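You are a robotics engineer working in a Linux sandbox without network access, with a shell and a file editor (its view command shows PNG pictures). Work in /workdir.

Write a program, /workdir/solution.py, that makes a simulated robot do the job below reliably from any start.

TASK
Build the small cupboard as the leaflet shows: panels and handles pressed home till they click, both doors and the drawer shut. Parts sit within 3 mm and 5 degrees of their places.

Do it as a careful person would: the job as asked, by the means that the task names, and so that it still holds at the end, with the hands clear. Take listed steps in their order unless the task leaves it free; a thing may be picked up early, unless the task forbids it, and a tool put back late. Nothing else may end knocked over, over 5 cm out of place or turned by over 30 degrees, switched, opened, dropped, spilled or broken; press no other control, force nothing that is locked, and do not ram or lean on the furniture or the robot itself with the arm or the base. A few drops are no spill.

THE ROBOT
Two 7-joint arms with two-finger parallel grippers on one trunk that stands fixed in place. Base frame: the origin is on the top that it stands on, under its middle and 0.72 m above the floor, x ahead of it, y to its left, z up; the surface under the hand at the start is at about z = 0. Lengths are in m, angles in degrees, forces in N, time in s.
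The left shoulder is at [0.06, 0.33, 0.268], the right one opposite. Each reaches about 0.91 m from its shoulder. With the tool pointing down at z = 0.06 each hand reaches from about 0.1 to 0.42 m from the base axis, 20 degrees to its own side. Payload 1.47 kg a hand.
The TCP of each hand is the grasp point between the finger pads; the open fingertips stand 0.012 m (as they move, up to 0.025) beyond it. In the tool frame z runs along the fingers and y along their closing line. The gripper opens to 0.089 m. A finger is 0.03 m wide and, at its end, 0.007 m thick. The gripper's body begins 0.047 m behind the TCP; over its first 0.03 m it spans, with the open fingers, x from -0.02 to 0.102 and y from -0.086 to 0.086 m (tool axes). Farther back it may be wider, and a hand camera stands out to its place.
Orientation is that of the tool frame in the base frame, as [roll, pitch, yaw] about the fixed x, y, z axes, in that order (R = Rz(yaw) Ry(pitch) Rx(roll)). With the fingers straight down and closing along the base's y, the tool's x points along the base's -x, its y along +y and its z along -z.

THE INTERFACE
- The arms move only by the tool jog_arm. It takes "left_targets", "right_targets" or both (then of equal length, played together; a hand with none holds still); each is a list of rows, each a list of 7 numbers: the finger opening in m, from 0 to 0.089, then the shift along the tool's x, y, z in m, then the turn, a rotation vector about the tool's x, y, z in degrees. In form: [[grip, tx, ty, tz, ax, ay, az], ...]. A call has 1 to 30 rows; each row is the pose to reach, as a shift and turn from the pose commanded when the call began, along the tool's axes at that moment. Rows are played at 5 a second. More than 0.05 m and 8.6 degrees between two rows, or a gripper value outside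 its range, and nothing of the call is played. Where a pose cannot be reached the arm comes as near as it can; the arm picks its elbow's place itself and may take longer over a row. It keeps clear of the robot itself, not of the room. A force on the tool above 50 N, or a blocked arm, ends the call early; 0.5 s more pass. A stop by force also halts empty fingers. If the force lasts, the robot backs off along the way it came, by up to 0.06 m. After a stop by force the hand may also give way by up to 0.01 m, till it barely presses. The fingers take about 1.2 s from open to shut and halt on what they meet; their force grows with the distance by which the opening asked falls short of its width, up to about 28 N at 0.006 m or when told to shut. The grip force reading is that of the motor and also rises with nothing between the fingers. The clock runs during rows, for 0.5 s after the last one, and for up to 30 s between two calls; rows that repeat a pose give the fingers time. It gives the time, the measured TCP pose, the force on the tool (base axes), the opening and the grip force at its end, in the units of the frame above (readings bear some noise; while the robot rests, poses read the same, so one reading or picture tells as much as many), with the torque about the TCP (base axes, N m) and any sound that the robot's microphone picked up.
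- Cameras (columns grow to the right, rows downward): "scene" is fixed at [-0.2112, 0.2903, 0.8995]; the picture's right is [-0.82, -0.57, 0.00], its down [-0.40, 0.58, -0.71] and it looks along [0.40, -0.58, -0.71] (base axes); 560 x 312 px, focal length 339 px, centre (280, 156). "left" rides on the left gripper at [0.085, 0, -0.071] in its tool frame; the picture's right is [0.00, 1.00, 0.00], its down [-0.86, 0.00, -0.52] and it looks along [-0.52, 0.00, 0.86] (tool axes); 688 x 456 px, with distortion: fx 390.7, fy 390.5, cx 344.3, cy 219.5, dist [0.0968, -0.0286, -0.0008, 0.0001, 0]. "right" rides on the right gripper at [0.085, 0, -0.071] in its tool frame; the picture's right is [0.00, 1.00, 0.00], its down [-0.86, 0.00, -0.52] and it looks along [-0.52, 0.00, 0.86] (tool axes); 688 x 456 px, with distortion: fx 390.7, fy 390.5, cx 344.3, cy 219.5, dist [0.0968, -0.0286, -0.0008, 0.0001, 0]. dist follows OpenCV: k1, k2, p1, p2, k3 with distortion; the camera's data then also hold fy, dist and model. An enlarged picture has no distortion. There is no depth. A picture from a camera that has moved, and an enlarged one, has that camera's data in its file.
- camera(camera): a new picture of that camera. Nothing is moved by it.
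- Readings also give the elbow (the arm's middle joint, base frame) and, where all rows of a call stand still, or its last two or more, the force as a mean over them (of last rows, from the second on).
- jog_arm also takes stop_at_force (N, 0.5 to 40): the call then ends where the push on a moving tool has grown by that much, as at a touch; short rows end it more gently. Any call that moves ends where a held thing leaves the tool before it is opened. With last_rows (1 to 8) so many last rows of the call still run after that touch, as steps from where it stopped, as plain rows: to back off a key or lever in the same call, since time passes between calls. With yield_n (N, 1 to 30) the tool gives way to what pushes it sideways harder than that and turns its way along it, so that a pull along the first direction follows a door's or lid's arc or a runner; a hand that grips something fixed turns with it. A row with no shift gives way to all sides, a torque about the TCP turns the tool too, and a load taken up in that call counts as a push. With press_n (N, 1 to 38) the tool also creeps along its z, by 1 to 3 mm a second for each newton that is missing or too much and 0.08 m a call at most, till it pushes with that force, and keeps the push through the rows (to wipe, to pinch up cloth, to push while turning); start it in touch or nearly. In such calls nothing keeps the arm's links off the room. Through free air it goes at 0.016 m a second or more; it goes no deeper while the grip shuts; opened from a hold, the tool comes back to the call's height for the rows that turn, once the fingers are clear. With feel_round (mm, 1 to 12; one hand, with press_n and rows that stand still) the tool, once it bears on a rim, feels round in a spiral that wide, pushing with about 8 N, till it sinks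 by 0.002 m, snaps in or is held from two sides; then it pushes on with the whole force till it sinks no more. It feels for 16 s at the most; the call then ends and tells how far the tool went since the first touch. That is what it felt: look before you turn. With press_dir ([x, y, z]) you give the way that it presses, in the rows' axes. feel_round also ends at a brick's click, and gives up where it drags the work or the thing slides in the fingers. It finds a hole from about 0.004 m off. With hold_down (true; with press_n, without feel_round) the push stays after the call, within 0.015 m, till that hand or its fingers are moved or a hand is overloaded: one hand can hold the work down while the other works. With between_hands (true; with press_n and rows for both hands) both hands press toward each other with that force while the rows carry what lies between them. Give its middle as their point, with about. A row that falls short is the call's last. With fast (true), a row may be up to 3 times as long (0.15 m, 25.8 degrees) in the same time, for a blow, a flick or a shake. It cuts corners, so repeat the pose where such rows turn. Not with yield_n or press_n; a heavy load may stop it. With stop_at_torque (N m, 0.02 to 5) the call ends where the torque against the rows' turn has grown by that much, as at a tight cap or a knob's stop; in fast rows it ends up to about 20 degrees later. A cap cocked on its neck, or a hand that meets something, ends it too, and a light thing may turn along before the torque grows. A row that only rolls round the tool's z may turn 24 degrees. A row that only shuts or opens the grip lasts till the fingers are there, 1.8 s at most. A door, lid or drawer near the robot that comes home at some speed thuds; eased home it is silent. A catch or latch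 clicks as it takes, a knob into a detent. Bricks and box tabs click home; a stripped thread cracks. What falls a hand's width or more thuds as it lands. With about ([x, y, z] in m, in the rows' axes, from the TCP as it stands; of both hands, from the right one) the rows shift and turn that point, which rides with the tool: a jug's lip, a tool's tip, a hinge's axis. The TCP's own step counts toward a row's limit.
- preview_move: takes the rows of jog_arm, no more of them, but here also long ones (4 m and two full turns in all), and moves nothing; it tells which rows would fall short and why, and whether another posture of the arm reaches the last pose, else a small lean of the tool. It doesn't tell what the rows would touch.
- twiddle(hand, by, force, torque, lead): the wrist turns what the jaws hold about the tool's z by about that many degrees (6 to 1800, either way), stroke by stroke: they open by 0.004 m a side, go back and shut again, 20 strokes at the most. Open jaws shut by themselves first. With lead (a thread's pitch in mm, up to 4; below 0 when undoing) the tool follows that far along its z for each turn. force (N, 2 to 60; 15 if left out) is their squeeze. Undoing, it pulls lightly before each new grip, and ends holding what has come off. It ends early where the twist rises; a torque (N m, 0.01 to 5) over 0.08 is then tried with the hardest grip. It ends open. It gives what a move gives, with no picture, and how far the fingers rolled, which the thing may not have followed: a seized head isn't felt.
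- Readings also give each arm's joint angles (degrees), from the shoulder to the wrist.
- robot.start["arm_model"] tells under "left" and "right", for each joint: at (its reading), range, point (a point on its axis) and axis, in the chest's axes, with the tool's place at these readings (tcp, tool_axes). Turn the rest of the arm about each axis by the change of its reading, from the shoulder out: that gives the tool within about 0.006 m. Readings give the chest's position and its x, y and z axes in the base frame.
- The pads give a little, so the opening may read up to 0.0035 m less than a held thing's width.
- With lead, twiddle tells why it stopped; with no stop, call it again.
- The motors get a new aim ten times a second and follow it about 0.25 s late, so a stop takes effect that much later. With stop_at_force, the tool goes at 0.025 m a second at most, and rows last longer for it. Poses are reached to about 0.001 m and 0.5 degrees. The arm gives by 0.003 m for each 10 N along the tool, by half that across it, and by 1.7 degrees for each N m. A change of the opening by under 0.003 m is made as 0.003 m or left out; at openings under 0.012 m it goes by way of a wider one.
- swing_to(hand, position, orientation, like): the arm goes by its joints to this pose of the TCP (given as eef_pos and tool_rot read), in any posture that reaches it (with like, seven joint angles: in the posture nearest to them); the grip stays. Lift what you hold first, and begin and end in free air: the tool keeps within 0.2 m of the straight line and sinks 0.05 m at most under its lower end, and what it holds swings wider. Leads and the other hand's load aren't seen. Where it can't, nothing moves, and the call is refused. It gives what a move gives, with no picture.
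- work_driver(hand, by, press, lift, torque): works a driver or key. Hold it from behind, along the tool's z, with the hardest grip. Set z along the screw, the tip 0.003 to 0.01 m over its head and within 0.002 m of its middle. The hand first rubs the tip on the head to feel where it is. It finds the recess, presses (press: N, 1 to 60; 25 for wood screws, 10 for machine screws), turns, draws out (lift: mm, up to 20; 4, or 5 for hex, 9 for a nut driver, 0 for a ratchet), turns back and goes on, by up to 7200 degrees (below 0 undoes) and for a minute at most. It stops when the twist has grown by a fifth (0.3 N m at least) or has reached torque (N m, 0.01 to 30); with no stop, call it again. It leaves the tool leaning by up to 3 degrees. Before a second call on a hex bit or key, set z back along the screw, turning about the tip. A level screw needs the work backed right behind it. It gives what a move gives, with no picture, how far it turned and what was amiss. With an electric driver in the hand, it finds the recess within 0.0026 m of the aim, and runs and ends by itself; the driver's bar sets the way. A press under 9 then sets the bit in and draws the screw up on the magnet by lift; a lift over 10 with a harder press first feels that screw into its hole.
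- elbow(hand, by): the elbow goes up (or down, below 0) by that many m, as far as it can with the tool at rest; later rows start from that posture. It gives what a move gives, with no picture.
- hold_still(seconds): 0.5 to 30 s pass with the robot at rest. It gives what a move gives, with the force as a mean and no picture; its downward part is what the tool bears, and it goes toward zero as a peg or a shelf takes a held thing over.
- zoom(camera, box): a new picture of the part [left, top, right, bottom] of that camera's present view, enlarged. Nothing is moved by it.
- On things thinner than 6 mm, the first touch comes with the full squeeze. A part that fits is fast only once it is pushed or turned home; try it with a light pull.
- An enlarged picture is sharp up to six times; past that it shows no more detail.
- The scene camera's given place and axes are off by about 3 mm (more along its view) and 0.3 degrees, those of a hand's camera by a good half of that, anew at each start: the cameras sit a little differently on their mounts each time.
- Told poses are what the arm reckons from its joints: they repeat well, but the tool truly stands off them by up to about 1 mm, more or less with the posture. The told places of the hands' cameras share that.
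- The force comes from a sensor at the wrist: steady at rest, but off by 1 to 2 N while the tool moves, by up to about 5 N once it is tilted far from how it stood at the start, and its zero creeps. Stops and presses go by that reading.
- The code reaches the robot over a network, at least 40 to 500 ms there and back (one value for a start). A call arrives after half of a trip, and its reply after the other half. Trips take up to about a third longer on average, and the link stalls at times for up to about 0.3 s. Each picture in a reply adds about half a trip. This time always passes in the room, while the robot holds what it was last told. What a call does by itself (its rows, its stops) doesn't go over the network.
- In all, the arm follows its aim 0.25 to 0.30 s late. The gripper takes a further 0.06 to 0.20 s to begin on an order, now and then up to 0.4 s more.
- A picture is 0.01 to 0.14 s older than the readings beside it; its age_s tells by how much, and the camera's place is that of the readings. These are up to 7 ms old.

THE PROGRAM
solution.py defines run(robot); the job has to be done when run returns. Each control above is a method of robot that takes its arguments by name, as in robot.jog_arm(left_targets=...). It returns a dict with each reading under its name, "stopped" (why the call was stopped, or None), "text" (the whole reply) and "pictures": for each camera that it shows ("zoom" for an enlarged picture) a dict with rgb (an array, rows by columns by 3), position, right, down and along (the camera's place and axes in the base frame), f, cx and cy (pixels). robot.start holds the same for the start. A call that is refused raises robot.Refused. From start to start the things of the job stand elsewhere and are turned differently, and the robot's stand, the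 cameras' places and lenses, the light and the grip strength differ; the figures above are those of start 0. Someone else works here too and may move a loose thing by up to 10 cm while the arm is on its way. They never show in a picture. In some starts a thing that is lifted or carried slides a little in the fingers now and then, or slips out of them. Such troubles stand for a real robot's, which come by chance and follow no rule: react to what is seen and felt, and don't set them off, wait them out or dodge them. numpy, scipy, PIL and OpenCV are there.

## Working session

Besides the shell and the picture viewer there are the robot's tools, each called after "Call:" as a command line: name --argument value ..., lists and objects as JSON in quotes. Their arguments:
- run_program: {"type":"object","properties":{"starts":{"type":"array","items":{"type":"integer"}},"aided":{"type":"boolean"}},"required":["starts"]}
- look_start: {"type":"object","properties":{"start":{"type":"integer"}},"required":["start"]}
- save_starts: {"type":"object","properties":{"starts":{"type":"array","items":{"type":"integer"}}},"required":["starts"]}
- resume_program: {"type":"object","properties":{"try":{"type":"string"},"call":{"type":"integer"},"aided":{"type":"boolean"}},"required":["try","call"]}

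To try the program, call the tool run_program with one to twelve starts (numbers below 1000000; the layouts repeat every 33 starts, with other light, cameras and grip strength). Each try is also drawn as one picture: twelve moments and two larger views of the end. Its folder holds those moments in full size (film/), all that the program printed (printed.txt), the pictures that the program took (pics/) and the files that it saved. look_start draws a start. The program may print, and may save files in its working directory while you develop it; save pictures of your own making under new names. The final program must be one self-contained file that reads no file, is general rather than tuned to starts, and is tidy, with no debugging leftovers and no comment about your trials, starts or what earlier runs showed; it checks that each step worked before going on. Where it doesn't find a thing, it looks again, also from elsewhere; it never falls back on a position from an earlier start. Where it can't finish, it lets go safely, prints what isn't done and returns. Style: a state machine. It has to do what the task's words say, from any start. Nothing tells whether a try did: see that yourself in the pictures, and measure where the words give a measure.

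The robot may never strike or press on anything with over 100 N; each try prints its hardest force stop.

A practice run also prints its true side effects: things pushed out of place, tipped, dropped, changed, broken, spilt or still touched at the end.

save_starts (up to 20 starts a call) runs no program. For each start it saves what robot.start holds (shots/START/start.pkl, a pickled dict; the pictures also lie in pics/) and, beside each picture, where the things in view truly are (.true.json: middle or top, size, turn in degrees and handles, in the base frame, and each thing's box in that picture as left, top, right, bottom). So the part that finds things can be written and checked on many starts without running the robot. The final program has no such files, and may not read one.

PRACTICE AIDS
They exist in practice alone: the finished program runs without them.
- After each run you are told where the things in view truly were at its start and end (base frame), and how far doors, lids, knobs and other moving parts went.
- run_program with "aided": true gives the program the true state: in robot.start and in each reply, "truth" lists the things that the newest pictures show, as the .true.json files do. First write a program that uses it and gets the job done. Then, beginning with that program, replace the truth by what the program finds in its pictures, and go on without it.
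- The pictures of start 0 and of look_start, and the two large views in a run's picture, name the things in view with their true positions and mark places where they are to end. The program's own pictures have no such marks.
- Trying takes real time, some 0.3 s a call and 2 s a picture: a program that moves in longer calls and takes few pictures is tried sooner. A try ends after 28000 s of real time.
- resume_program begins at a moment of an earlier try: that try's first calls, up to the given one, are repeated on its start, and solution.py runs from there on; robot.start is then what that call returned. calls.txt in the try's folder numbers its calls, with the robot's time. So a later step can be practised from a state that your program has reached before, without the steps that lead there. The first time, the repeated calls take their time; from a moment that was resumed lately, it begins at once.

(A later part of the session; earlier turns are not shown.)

```bash
cd /workdir && cat src/09_build.py
```

```text
# ---------------------------------------------------------------- handling the parts

ENTERED = 4.5 * MM
AROUND = sorted(product(np.arange(-2, 3) * 1.8, np.arange(-2, 3) * 1.6), key=np.linalg.norm)
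HARDEST = 46


class Hands(Planner):
    """Takes, puts down and presses."""

    def take(self, move):
        """Looks at the thing from behind its grasp, grips it, and lifts it clear or has the other hand let go."""
        thing, arm, grasp, giver = move.thing, move.arm, move.grasp, self.other(move.arm)
        self.spread(arm, grasp.opening)
        for _ in range(2):
            expected = thing.pose
            self.approach(arm, thing, grasp, move.taking)
            if not self.observe(thing, arm, 0.35 if thing.seen_by else SEEN) and not giver.presenting:
                thing.lost, self.insert.lost = True, thing.pocket is not None
                raise Trouble(f"the {thing.kind.name} is not where it was")
            if gap(expected, thing.pose)[0] < 6 * MM:
                break
        tool, thing.seen_by = thing.pose @ grasp.tool, None
        above = thing.corners[:, 2].max() + 8 * MM - lowest(moved(arm.hand(), tool))
        near = tool @ shift(z=-np.clip(above / max(-tool[2, 2], 0.5), 0.015, 0.05))
        if clearance(moved(arm.hand(), [near, tool]), self.obstacles(arm, [thing])) < -1.5 * MM:
            raise Trouble(f"the {thing.kind.name} has to be taken in another way")
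        arm.settle(near)
        if arm.feel(frame((arm.aim - near)[:3, 3]) @ tool, 4, 4 * MM) and gap(arm.pose, tool)[0] > 2.5 * MM:
            arm.slide(near)
            raise Trouble(f"something is in the way of the fingers at the {thing.kind.name}")
        arm.grip(0)
        if abs(arm.width - grasp.width) > 3 * MM:
            arm.grip(grasp.opening)
            arm.slide(near)
            raise Trouble(f"the fingers missed the {thing.kind.name}")
        off = inverse(arm.pose) @ tool
        seat = shift(off[0, 3], 0, off[2, 3]) @ turn("y", np.degrees(rotation_vector(off)[1])) @ inverse(grasp.tool)
        arm.load = Load(thing, grasp, seat, None if giver.presenting else thing.pose)
        if giver.presenting:
            self.let_go(giver)
        elif thing is self.cupboard:
            arm.slide(LOW[0] @ arm.aim, 2 * MM)
        else:
            way, thing.pocket = UP if thing.pocket is None else thing.pose[:3, 2], None
            arm.slide(frame(way * 0.035) @ arm.aim, 8 * MM)

    def approach(self, arm, thing, grasp, joints):
        """Goes to where the camera sees the thing well: backed off from the grasp, and beside a thin thing."""
        tool, hand = thing.pose @ grasp.tool, arm.hand()
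        size = np.ptp(apply(inverse(tool), thing.corners)[:, :2], axis=0)
        obstacles = self.obstacles(arm, planning=True)
        aside = np.sign(self.insert.pose[:3, 1] @ tool[:3, 1]) * 0.06 * (size[1] < 0.025 < size[0] / 2)
        for back, side in product((0.085 + 0.7 * size.min(), 0.085, 0.05), (-aside, aside, 0)):
            pose = tool @ shift(0, side, -back)
            chain = self.follow(arm, [tool, tool @ shift(z=-back / 2), pose], hand, obstacles, joints)
            if chain and clearance(moved(hand, pose), obstacles) > (5 * MM if side else 0):
                return self.travel(arm, pose, chain[-1])
        raise Trouble(f"the {arm.side} arm cannot get at the {thing.kind.name}")

    def look_across(self, arm):
        """Has the other camera measure how far the load has slid between the fingers."""
        load, thing, other = arm.load, arm.load.thing, self.other(arm)
        middle, obstacles, hand = thing.middle, self.obstacles(other), hand_solids(WIDE)
        screens, offers = np.vstack([arm.links(arm.joints), MAST, *[each.solids for each in self.standing()]]), []
        for azimuth, tilt, distance in product(range(0, 360, 15), (70, 55), (0.27, 0.36, 0.48)):
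            vantage = looking(middle, distance, azimuth, tilt)
            eye = (vantage @ CAMERA)[:3, 3]
            facing = abs(unit(eye - middle) @ arm.pose[:3, 1])
            if (facing > 0.4 and distances(np.linspace(middle, eye, 12)[2:], screens).min() > 0.035
                    and clearance(moved(hand, vantage), obstacles) > 0.03
                    and (chain := self.follow(other, [vantage], hand, obstacles))):
                offers.append((strain(chain[0]) + distance - 4 * facing, vantage, chain[0]))
        self.spread(other, WIDE)
        for _, vantage, joints in sorted(offers, key=by_merit)[:6]:
            with suppress(Trouble):
                self.travel(other, vantage, joints, alone=False)
                break
        else:
            return
        self.observe(thing, other)
        seat = inverse(arm.pose) @ thing.pose
        seat = shift(y=(load.seat - seat)[1, 3]) @ seat
        if np.abs(apply(seat - load.seat, thing.kind.shape.corners)).max() > 2.5 * MM:
            load.seat = seat
        self.park(other)

    def lower(self, arm, goal, shifts):
        """Lets the load sink to the goal, shifted this way and that till it gets there. Gives what the
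        force read before the touch, or None."""
        for x, y in shifts:
            arm.settle(arm.holding(mm(z=14) @ goal @ mm(x, y)))
            rest, arm.heard = arm.force, ""
            for force in (3.5, 6, 8):
                touched = arm.feel(shift(z=-arm.height(goal) - 5 * MM) @ arm.aim, force)
                if not touched or not 2.5 * MM < arm.height(goal) < 6.5 * MM:
                    break
            if touched and (arm.height(goal) < ENTERED or "snap" in arm.heard):
                return rest
            if not touched:
                break
        arm.slide(mm(z=14 - arm.height(goal) / MM) @ arm.aim)
        return None

    def sound(self, arm, ledge):
        """Lowers the load onto a ledge, to learn how far it has slid down between the fingers."""
        above = mm(z=6) @ ledge
        if arm.feel(arm.holding(above), 3, 4 * MM) or arm.feel(arm.holding(mm(z=-4) @ ledge), 2.5):
            slid = arm.height(ledge)
            if MM < slid < 0.04:
                arm.load.seat = inverse(arm.pose) @ shift(z=-slid) @ arm.pose @ arm.load.seat
        arm.slide(arm.holding(above) if arm.height(above) < 0 else mm(z=6) @ arm.aim)

    def let_go(self, arm):
        """Opens the fingers and backs off."""
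        load, arm.load, arm.presenting = arm.load, None, False
        load.thing.seen_by = None
        arm.grip(load.grasp.opening)
        arm.slide(arm.aim @ mm(z=-50), 10 * MM)

    def put_down(self, arm, goal, joints=None):
        """Sets the load down on the table, in a pocket or on the cupboard."""
        thing = arm.load.thing
        pocket = self.pocket_at(thing.kind, goal)
        if thing is self.cupboard:
            arm.slide(arm.holding(LOW[0] @ goal), 8 * MM)
        else:
            self.travel(arm, arm.holding(mm(z=60) @ goal @ mm(y=0 if pocket is None else 9)), joints)
        if pocket is not None:
            goal = self.insert.pose @ pocket
            for shifts in (AROUND[:9], AROUND):
                self.sound(arm, goal @ mm(0, 9, 10.4) @ shift(z=-thing.kind.shape.bounds[0, 2]))
                arm.slide(arm.holding(mm(z=24) @ goal))
                if not arm.feel(arm.holding(mm(z=14) @ goal), 4) and self.lower(arm, goal, shifts) is not None:
                    break
                arm.slide(arm.holding(mm(z=140) @ goal), 0.015)
                self.look_across(arm)
            else:
                raise Trouble(f"the {thing.kind.name} does not go into its pocket")
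        elif thing is self.cupboard or not arm.feel(arm.holding(mm(z=14) @ goal), 4, 4 * MM):
            arm.feel(arm.holding(mm(z=-4) @ goal), 2.5)
        thing.pose, thing.pocket = shift(*(arm.pose @ arm.load.seat - goal)[:2, 3]) @ goal, pocket
        self.let_go(arm)

    def lay_aside(self, arm):
        """Lowers the load as it hangs, onto bare table if the arm gets there, and lets it go."""
        thing, hand, obstacles = arm.load.thing, arm.hand(), self.obstacles(arm, planning=True)
        hanging = frame(rotation=(arm.pose @ arm.load.seat)[:3, :3])
        rest = shift(z=MM - lowest(moved(hand, arm.holding(hanging)))) @ hanging
        for spot, yaw in product(self.clearings(thing), range(0, 360, 45)):
            tools = [arm.holding(mm(z=z) @ thing.kind.laid(rest, spot, yaw)) for z in (60, 0)]
            if clearance(moved(hand, tools), obstacles) > 0 and (chain := self.follow(arm, tools, hand, obstacles)):
                with suppress(Trouble):
                    self.travel(arm, tools[0], chain[0])
                break
        if arm.load:
            arm.feel(shift(z=-lowest(moved(hand, arm.aim)) - 4 * MM) @ arm.aim, 3, 3 * MM)
            thing.pose, thing.lost = arm.pose @ arm.load.seat, True
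            self.let_go(arm)

    def press(self, arm, most, rest):
        """Pushes down ever harder till it clicks, keeps the push straight, and eases it again. `rest` is
        what the force read before the touch."""
        start = arm.pose
        for force in np.linspace(most / 5, most, 5):
            goal = frame(-arm.give((UP * force - arm.force + rest) * [0.5, 0.5, 1])) @ arm.aim
            if "snap" in arm.heard or gap(arm.pose, start)[0] > 0.015 or not arm.jog(line(arm.aim, goal, MM) + [goal]):
                break
        arm.jog([frame(arm.give(arm.force - rest)) @ arm.aim] * 2)
        return "snap" in arm.heard

    def point_at(self, thing, spot, way, run=0.0, leans=(0,), heading=None):
        """Brings the shut fingers of a hand 12 mm before a spot that is to be touched along `way` and moved
        by `run`, and gives that arm. The hand leans about the x axis of the cupboard, or of `heading`."""
        hand, offers = hand_solids(0), []
        tip = apply(shift(z=fingertips(0)), corners_of(np.array([[-16, -7, 0], [16, 7, 0]]) * MM))
        heading = frame(rotation=self.cupboard.pose[:3, :3]) if heading is None else heading
        for arm, lean, yaw in product(self.arms, leans, (0, 90, 180, 270)):
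            tool = heading @ turn("x", lean) @ turn("z", yaw) @ DOWN
            ends = apply(tool, tip)
            tool[:3, 3] = spot - ends.mean(0) - way * np.max((ends - ends.mean(0)) @ way)
            poses = [frame(ahead) @ tool for ahead in (-12 * MM * way, -4 * MM * way, run - 2 * MM * way)]
            obstacles = self.obstacles(arm, [thing], planning=True)
            room = min(clearance(moved(hand, poses), obstacles), clearance(moved(hand, poses[:2]), thing.solids))
            if room > MM and (chain := self.follow(arm, poses, hand, obstacles)):
                effort = strain(chain[0]) + np.abs(chain[0] - arm.joints).max() / 200
                offers.append((effort + (arm is not self.cupboard.seen_by), arm, poses[0], chain[0]))
        if not offers:
            return None
        _, arm, start, joints = min(offers, key=by_merit)
        self.spread(arm, 0)
        self.travel(arm, start, joints)
        arm.settle(start)
        return arm


# ---------------------------------------------------------------- the state machine

PATIENCE = 12


class Builder(Hands):
    """Each state is a method that does its part of the work and gives the next state."""

    def __init__(self, robot):
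        super().__init__(robot)
        self.steps, self.done = steps_of_leaflet(), []
        self.surveyed, self.checked = False, True
        self.part = self.move = self.twin = self.placed = None
        self.troubles, self.misses = Counter(), 0

    def run(self):
        state = self.choose
        while state:
            try:
                state = state()
            except Trouble as trouble:
                print(f"Trouble: {trouble}.")
                self.troubles[len(self.done)] += trouble.weight
                if self.move:
                    self.failures[self.move.thing, self.move.arm, self.move.grasp] += 1
                state = self.recover if self.troubles[len(self.done)] < PATIENCE else None
        self.finish()

    @property
    def step(self):
        return self.steps[0]

    def seat(self, offset=np.eye(4)):
        """Where the part is to go, moved by `offset` in the cupboard's axes."""
        return self.cupboard.pose @ offset @ self.step.seat @ self.twin

    def choose(self):
        if not self.surveyed:
            return self.look_around
        if any(thing.lost for thing in self.things):
            return self.search
        if self.placed:
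            return self.press_home if self.step.push else self.shut
        if not self.checked:
            return self.check
        if not self.steps:
            return None
        seat = (self.cupboard.pose @ self.step.seat)[:3, 3]
        self.part = min([thing for thing in self.things if thing.kind is self.step.kind],
                        key=lambda thing: (thing.pocket is not None, np.linalg.norm(thing.middle - seat)))
        if move := self.plan(self.part, self.step):
            self.move = move
        return self.measure if move else self.drag

    def drag(self):
        """Pulls a part that no hand can take a little way into the open, with shut fingers on its top."""
        part, shape = self.part, self.part.kind.shape
        others = np.vstack([self.blockers(part), *[arm.links(arm.joints)[:1] for arm in self.arms]])
        tops = apply(part.pose, shape.skin[shape.normal @ part.pose[2, :3] > 0.5])
        spot = max(tops, key=lambda top: 4 * top[2] - np.linalg.norm((top - part.middle)[:2]))
        spots, runs = self.clearings(part), []
        for heading in turn("z", np.arange(0, 360, 30)):
            run = -0.05 * heading[:3, 1]
            rooms = [clearance(moved(part.solids, frame(share * run)), others, 0.1) for share in (0, 0.3, 0.6, 1)]
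            if min(rooms) > min(rooms[0], 0.01) - 2 * MM and len(spots):
                runs.append((0.3 * np.linalg.norm(spots - spot - run, axis=1).min() - rooms[-1], run, heading))
        for _, run, heading in sorted(runs, key=by_merit) if part.pocket is None else ():
            if arm := self.point_at(part, spot, -UP, run, (0, 20, 40), heading):
                part.lost = True
                if arm.feel(mm(z=-17) @ arm.aim, 2.5):
                    arm.feel(frame(run - 0.7 * MM * UP) @ arm.aim, 8, 4 * MM)
                arm.slide(mm(z=20) @ arm.aim)
                part.pose = frame(run) @ part.pose
                raise Trouble(f"the {part.kind.name} lay where no hand could take it")
        raise Impasse(f"no hand can bring the {part.kind.name} to its seat")

    def look_around(self):
        if missing := self.survey(self.troubles[0] % 4):
            raise Trouble("not found: " + ", ".join(missing))
        self.surveyed = True
        return self.choose

    def search(self):
        self.cupboard.seen_by = self.insert.seen_by = None
        self.checked = not self.done
        for thing in self.things:
            if thing.lost:
                self.find(thing)
        return self.choose

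    def measure(self):
        """Has the hand that is to carry the part measure where it comes from and where it goes."""
        move, last = self.move, self.move.then or self.move
        for arm in (self.other(move.arm), move.arm):
            if not arm.lens.calibrated:
                self.calibrate(arm)
        racking = self.pocket_at(move.thing.kind, last.goal) is not None
        for base, arm in ((self.insert, last.arm if racking else move.thing.pocket is not None and move.arm),
                          (self.cupboard, last.final and last.arm)):
            if arm and base.seen_by is not arm:
                vantages = self.vantages(base, [arm]) or self.vantages(base)
                if vantages and base.seen_by is not vantages[0][0]:
                    self.inspect(base, vantages)
                    return self.choose
        return self.fetch

    def fetch(self):
        move = self.move
        turned = inverse(self.cupboard.pose @ self.step.seat) @ move.goal
        self.twin, self.misses = min(move.thing.kind.twins, key=lambda twin: gap(twin, turned)[1]), 0
        self.take(move)
        return self.present if move.then else self.bring if move.final else self.lay_over

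    def present(self):
        """Holds the part out for the other hand to take."""
        arm = self.move.arm
        self.travel(arm, arm.holding(self.move.goal), self.move.putting)
        arm.presenting, self.move = True, self.move.then
        return self.fetch

    def lay_over(self):
        self.put_down(self.move.arm, self.move.goal, self.move.putting)
        return self.choose

    def bring(self):
        arm, step = self.move.arm, self.step
        self.travel(arm, arm.holding(self.seat(step.way[0])), self.move.putting)
        if step.ledge is not None:
            self.sound(arm, self.seat(step.ledge))
        if arm.feel(arm.holding(self.seat(step.way[-1])), 5, 5 * MM):
            return self.realign
        return {CLIP: self.fit_clip, DRAWER: self.slide_drawer}.get(step.kind, self.insert_part)

    def realign(self):
        """After a miss: backs the part out, and measures anew how it is held and where it is to go."""
        arm = self.move.arm
        self.misses += 1
        back = self.seat(self.step.way[0])[:3, 3] - (arm.pose @ arm.load.seat)[:3, 3]
        for share in ([1, 1, 0], [0, 0, 1]) if self.step.kind is DRAWER else ([0, 0, 1], [1, 1, 0]):
            arm.slide(frame(back * share) @ arm.aim, 0.015)
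        self.cupboard.seen_by = None
        if self.misses > (2 if self.step.kind in RACKED else 1):
            raise Trouble(f"the {self.step.kind.name} does not go into its seat")
        arm.slide(mm(z=max(0, 130 - self.step.way[0][2, 3] / MM)) @ arm.aim)
        self.look_across(arm)
        if self.step.kind not in BOARDS:        # a board in the hand hides the cupboard
            self.inspect(self.cupboard, self.vantages(self.cupboard, [arm]) or self.vantages(self.cupboard))
        return self.bring

    def insert_part(self):
        arm, step = self.move.arm, self.step
        rest = self.lower(arm, self.seat(), AROUND if self.misses else AROUND[:13])
        if rest is None:
            return self.realign
        clicked = step.push and self.press(arm, step.push, rest)
        return self.release if clicked or arm.height(self.seat()) < 3.5 * MM else self.realign

    def fit_clip(self):
        """The clip goes in tipped, till its low end meets the notch's end, and is then brought level."""
        arm, step = self.move.arm, self.step
        side = np.sign(step.seat[0, 3])
        pivot = step.seat @ mm(18 * side, 0, 13)

        def tipped(x, y, z, angle=8):
            return arm.holding(self.seat(mm(x * side, y, z) @ pivot @ turn("y", angle * side) @ inverse(pivot)))

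        for y in (0, 1.3, -1.3, 2.6, -2.6):
            arm.settle(tipped(-2, y, 20))
            rest, arm.heard = arm.force, ""
            if not arm.feel(tipped(-2, y, 2.5), 3):
                break
        else:
            return self.realign
        for x in (0, 2, -2):
            rows = ((-1, 8), (0.3, 8), (1.5, 8), (1.5, 6), (1.5, 4), (1, 2), (0.5, 0), (0, 0), (0, 0))
            arm.jog([tipped(x + ahead, y, 2.5, angle) for ahead, angle in rows], stop_at_force=8)
            arm.feel(tipped(x, y, -2, 0), 4)
            if arm.height(self.seat()) < 3.5 * MM:
                self.press(arm, step.push, rest)
                return self.release
            arm.trace([tipped(x, y, 7, 0), tipped(-2, y, 7), tipped(-2, y, 2.5)], 3 * MM)
        return self.realign

    def slide_drawer(self):
        """The drawer's back passes between shelf and top, and then between the sides. Where it catches,
        force and torque tell on which side."""
        arm, cupboard, aside = self.move.arm, self.cupboard.pose, np.zeros(3)
        depth = DRAWER.shape.bounds[1, 1]

        def back():
            return apply(inverse(cupboard) @ arm.pose @ arm.load.seat, (0, depth, 0.026))

        def with_back_at(y):
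            return arm.holding(self.seat(frame(aside) @ shift(0, y - depth - self.step.seat[1, 3], 1.5 * MM)))

        y = -0.062
        for _ in range(14):
            arm.settle(with_back_at(y - 3 * MM))
            force, torque = arm.force, arm.torque
            if not arm.nudge(with_back_at(max(y + 8 * MM, -0.036))):
                break
            lever = arm.pose[:3, 3] - apply(cupboard, back())
            push = (arm.force - force) @ cupboard[:3, :3]
            x, _, z = np.cross(Y, (arm.torque - torque + np.cross(lever, arm.force - force)) @ cupboard[:3, :3]) / -push[1]
            y = back()[1]
            arm.slide(with_back_at(y - 3 * MM))
            aside += MM * (1.3 * np.sign(x) * X if y > -0.051 and abs(x) > 0.045 else Z * (2 if z > -0.01 else -1.5))
        else:
            return self.realign
        arm.nudge(with_back_at((self.step.short @ self.step.seat)[1, 3] + depth), 5 * MM, 2)
        return self.release if back()[1] > -0.02 else self.realign

    def release(self):
        arm, step = self.move.arm, self.step
        self.placed = arm.load.thing
        self.placed.pose = arm.pose @ arm.load.seat if step.kind is DRAWER else self.cupboard.pose @ step.seat
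        if "snap" in arm.heard and step.push or step.kind in DOORS:
            self.count_in()
        self.let_go(arm)
        return self.choose

    def press_home(self):
        """Presses with shut fingers on a part that has not clicked in the hand."""
        for spot in self.step.spots:
            if arm := self.point_at(self.placed, apply(self.placed.pose, np.array(spot) * MM), -UP):
                rest, arm.heard = arm.force, ""
                if arm.feel(mm(z=-20) @ arm.aim, 4):
                    self.press(arm, HARDEST, rest)
                if "snap" in arm.heard:
                    self.count_in()
                arm.slide(mm(z=15) @ arm.aim)
                if not self.placed:
                    return self.choose
        self.placed.lost, self.placed = True, None
        raise Trouble(f"the {self.step.kind.name} does not click")

    def shut(self):
        """Pushes a door or the drawer to."""
        step, part, way = self.step, self.placed, self.cupboard.pose[:3, 1]
        step.pokes += 1
        for spot in np.array(step.spots) * MM:
            run = apply(self.cupboard.pose @ step.seat - part.pose, spot) @ way
            solid = distances(spot[None], part.kind.shape.solids).min() < 2 * MM
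            if arm := solid and self.point_at(part, apply(part.pose, spot), way, run * way, (0, 12, 25, 45, 65)):
                arm.nudge(frame(way * (12 * MM + run - 4 * MM)) @ arm.aim, 6 * MM, 2)
                arm.nudge(frame(way * (4 + 2 * step.pokes + 4 * (step.kind is DRAWER)) * MM) @ arm.aim)
                arm.slide(frame(-way * 0.015) @ arm.aim, 2 * MM)
                break
        self.count_in()
        return self.choose

    def count_in(self):
        """Books the placed part as one of the cupboard's."""
        print(f"The {self.step.kind.name} is in.")
        self.things.remove(self.placed)
        self.done.append(self.steps.pop(0))
        self.cupboard.kind, self.placed, self.checked = assembly(self.done), None, False

    def check(self):
        """Looks where the cupboard stands, and after work on its front whether doors and drawer are shut."""
        cupboard, arm, last = self.cupboard, self.move.arm, self.done[-1].kind
        front = last in (*DOORS, CLIP, DRAWER) and (self.vantages(cupboard, [arm], sides=FRONT)
                                                    or self.vantages(cupboard, sides=FRONT))
        view = self.inspect(cupboard, front or self.vantages(cupboard, [arm]) or self.vantages(cupboard))
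        for step in [step for step in self.done if front and not step.push]:
            group = [step] + [other for other in self.done if other.kind is CLIP and gap(other.seat, step.seat)[0] < 0.09
                              and step.kind in DOORS]
            kind = Kind(step.kind.name, joined([(each.kind, inverse(step.seat) @ each.seat) for each in group], 3))
            rest, seat = assembly([other for other in self.done if other not in group]), cupboard.pose @ step.seat
            others = np.vstack([self.blockers(cupboard), moved(rest.shape.solids, cupboard.pose)])
            freedom = (0.03, 1, 0.03, 0, 0, 0) if step.kind is DRAWER else (0.03, 0.03, 0.03, 0, 0, 1.5)
            merit, pose = locate(kind.shape, seat, [view], others, freedom, seat @ mm(37 * np.sign(step.seat[0, 3])))
            ajar = step.spots[0][1] * MM - apply(inverse(seat) @ pose, np.array(step.spots[0]) * MM)[1]
            gone = merit < 0.4 and len(group) == 1
            if gone or merit > 0.55 and ajar > (2 + 0.7 * step.pokes) * MM:
                self.things.append(Thing(step.kind if gone else kind, pose, lost=gone))
                self.placed, cupboard.kind = None if gone else self.things[-1], rest
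                self.done.remove(step)
                self.steps.insert(0, step)
                raise Trouble(f"the {step.kind.name} " + ("is not in its seat" if gone else "stands ajar"))
        self.checked = True
        return self.choose

    def recover(self):
        """Puts back what a hand holds, or lays it aside if that has failed."""
        self.left.presenting = self.right.presenting = False
        for arm in self.arms:
            if arm.load and arm.load.origin is None:
                self.lay_aside(arm)
            elif arm.load:
                origin, arm.load.origin = arm.load.origin, None
                self.put_down(arm, origin)
        return self.choose

    def finish(self):
        self.left.presenting = self.right.presenting = False
        for action, arm in product((self.lay_aside, self.park), self.arms):
            with suppress(Trouble):
                if arm.load or action == self.park:
                    action(arm)
        if self.steps:
            print("Not done:", ", ".join(step.kind.name for step in self.steps))
        else:
            print("The cupboard is built." if self.checked else "The cupboard is built, but could not be looked over.")


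def run(robot):
    Builder(robot).run()
```

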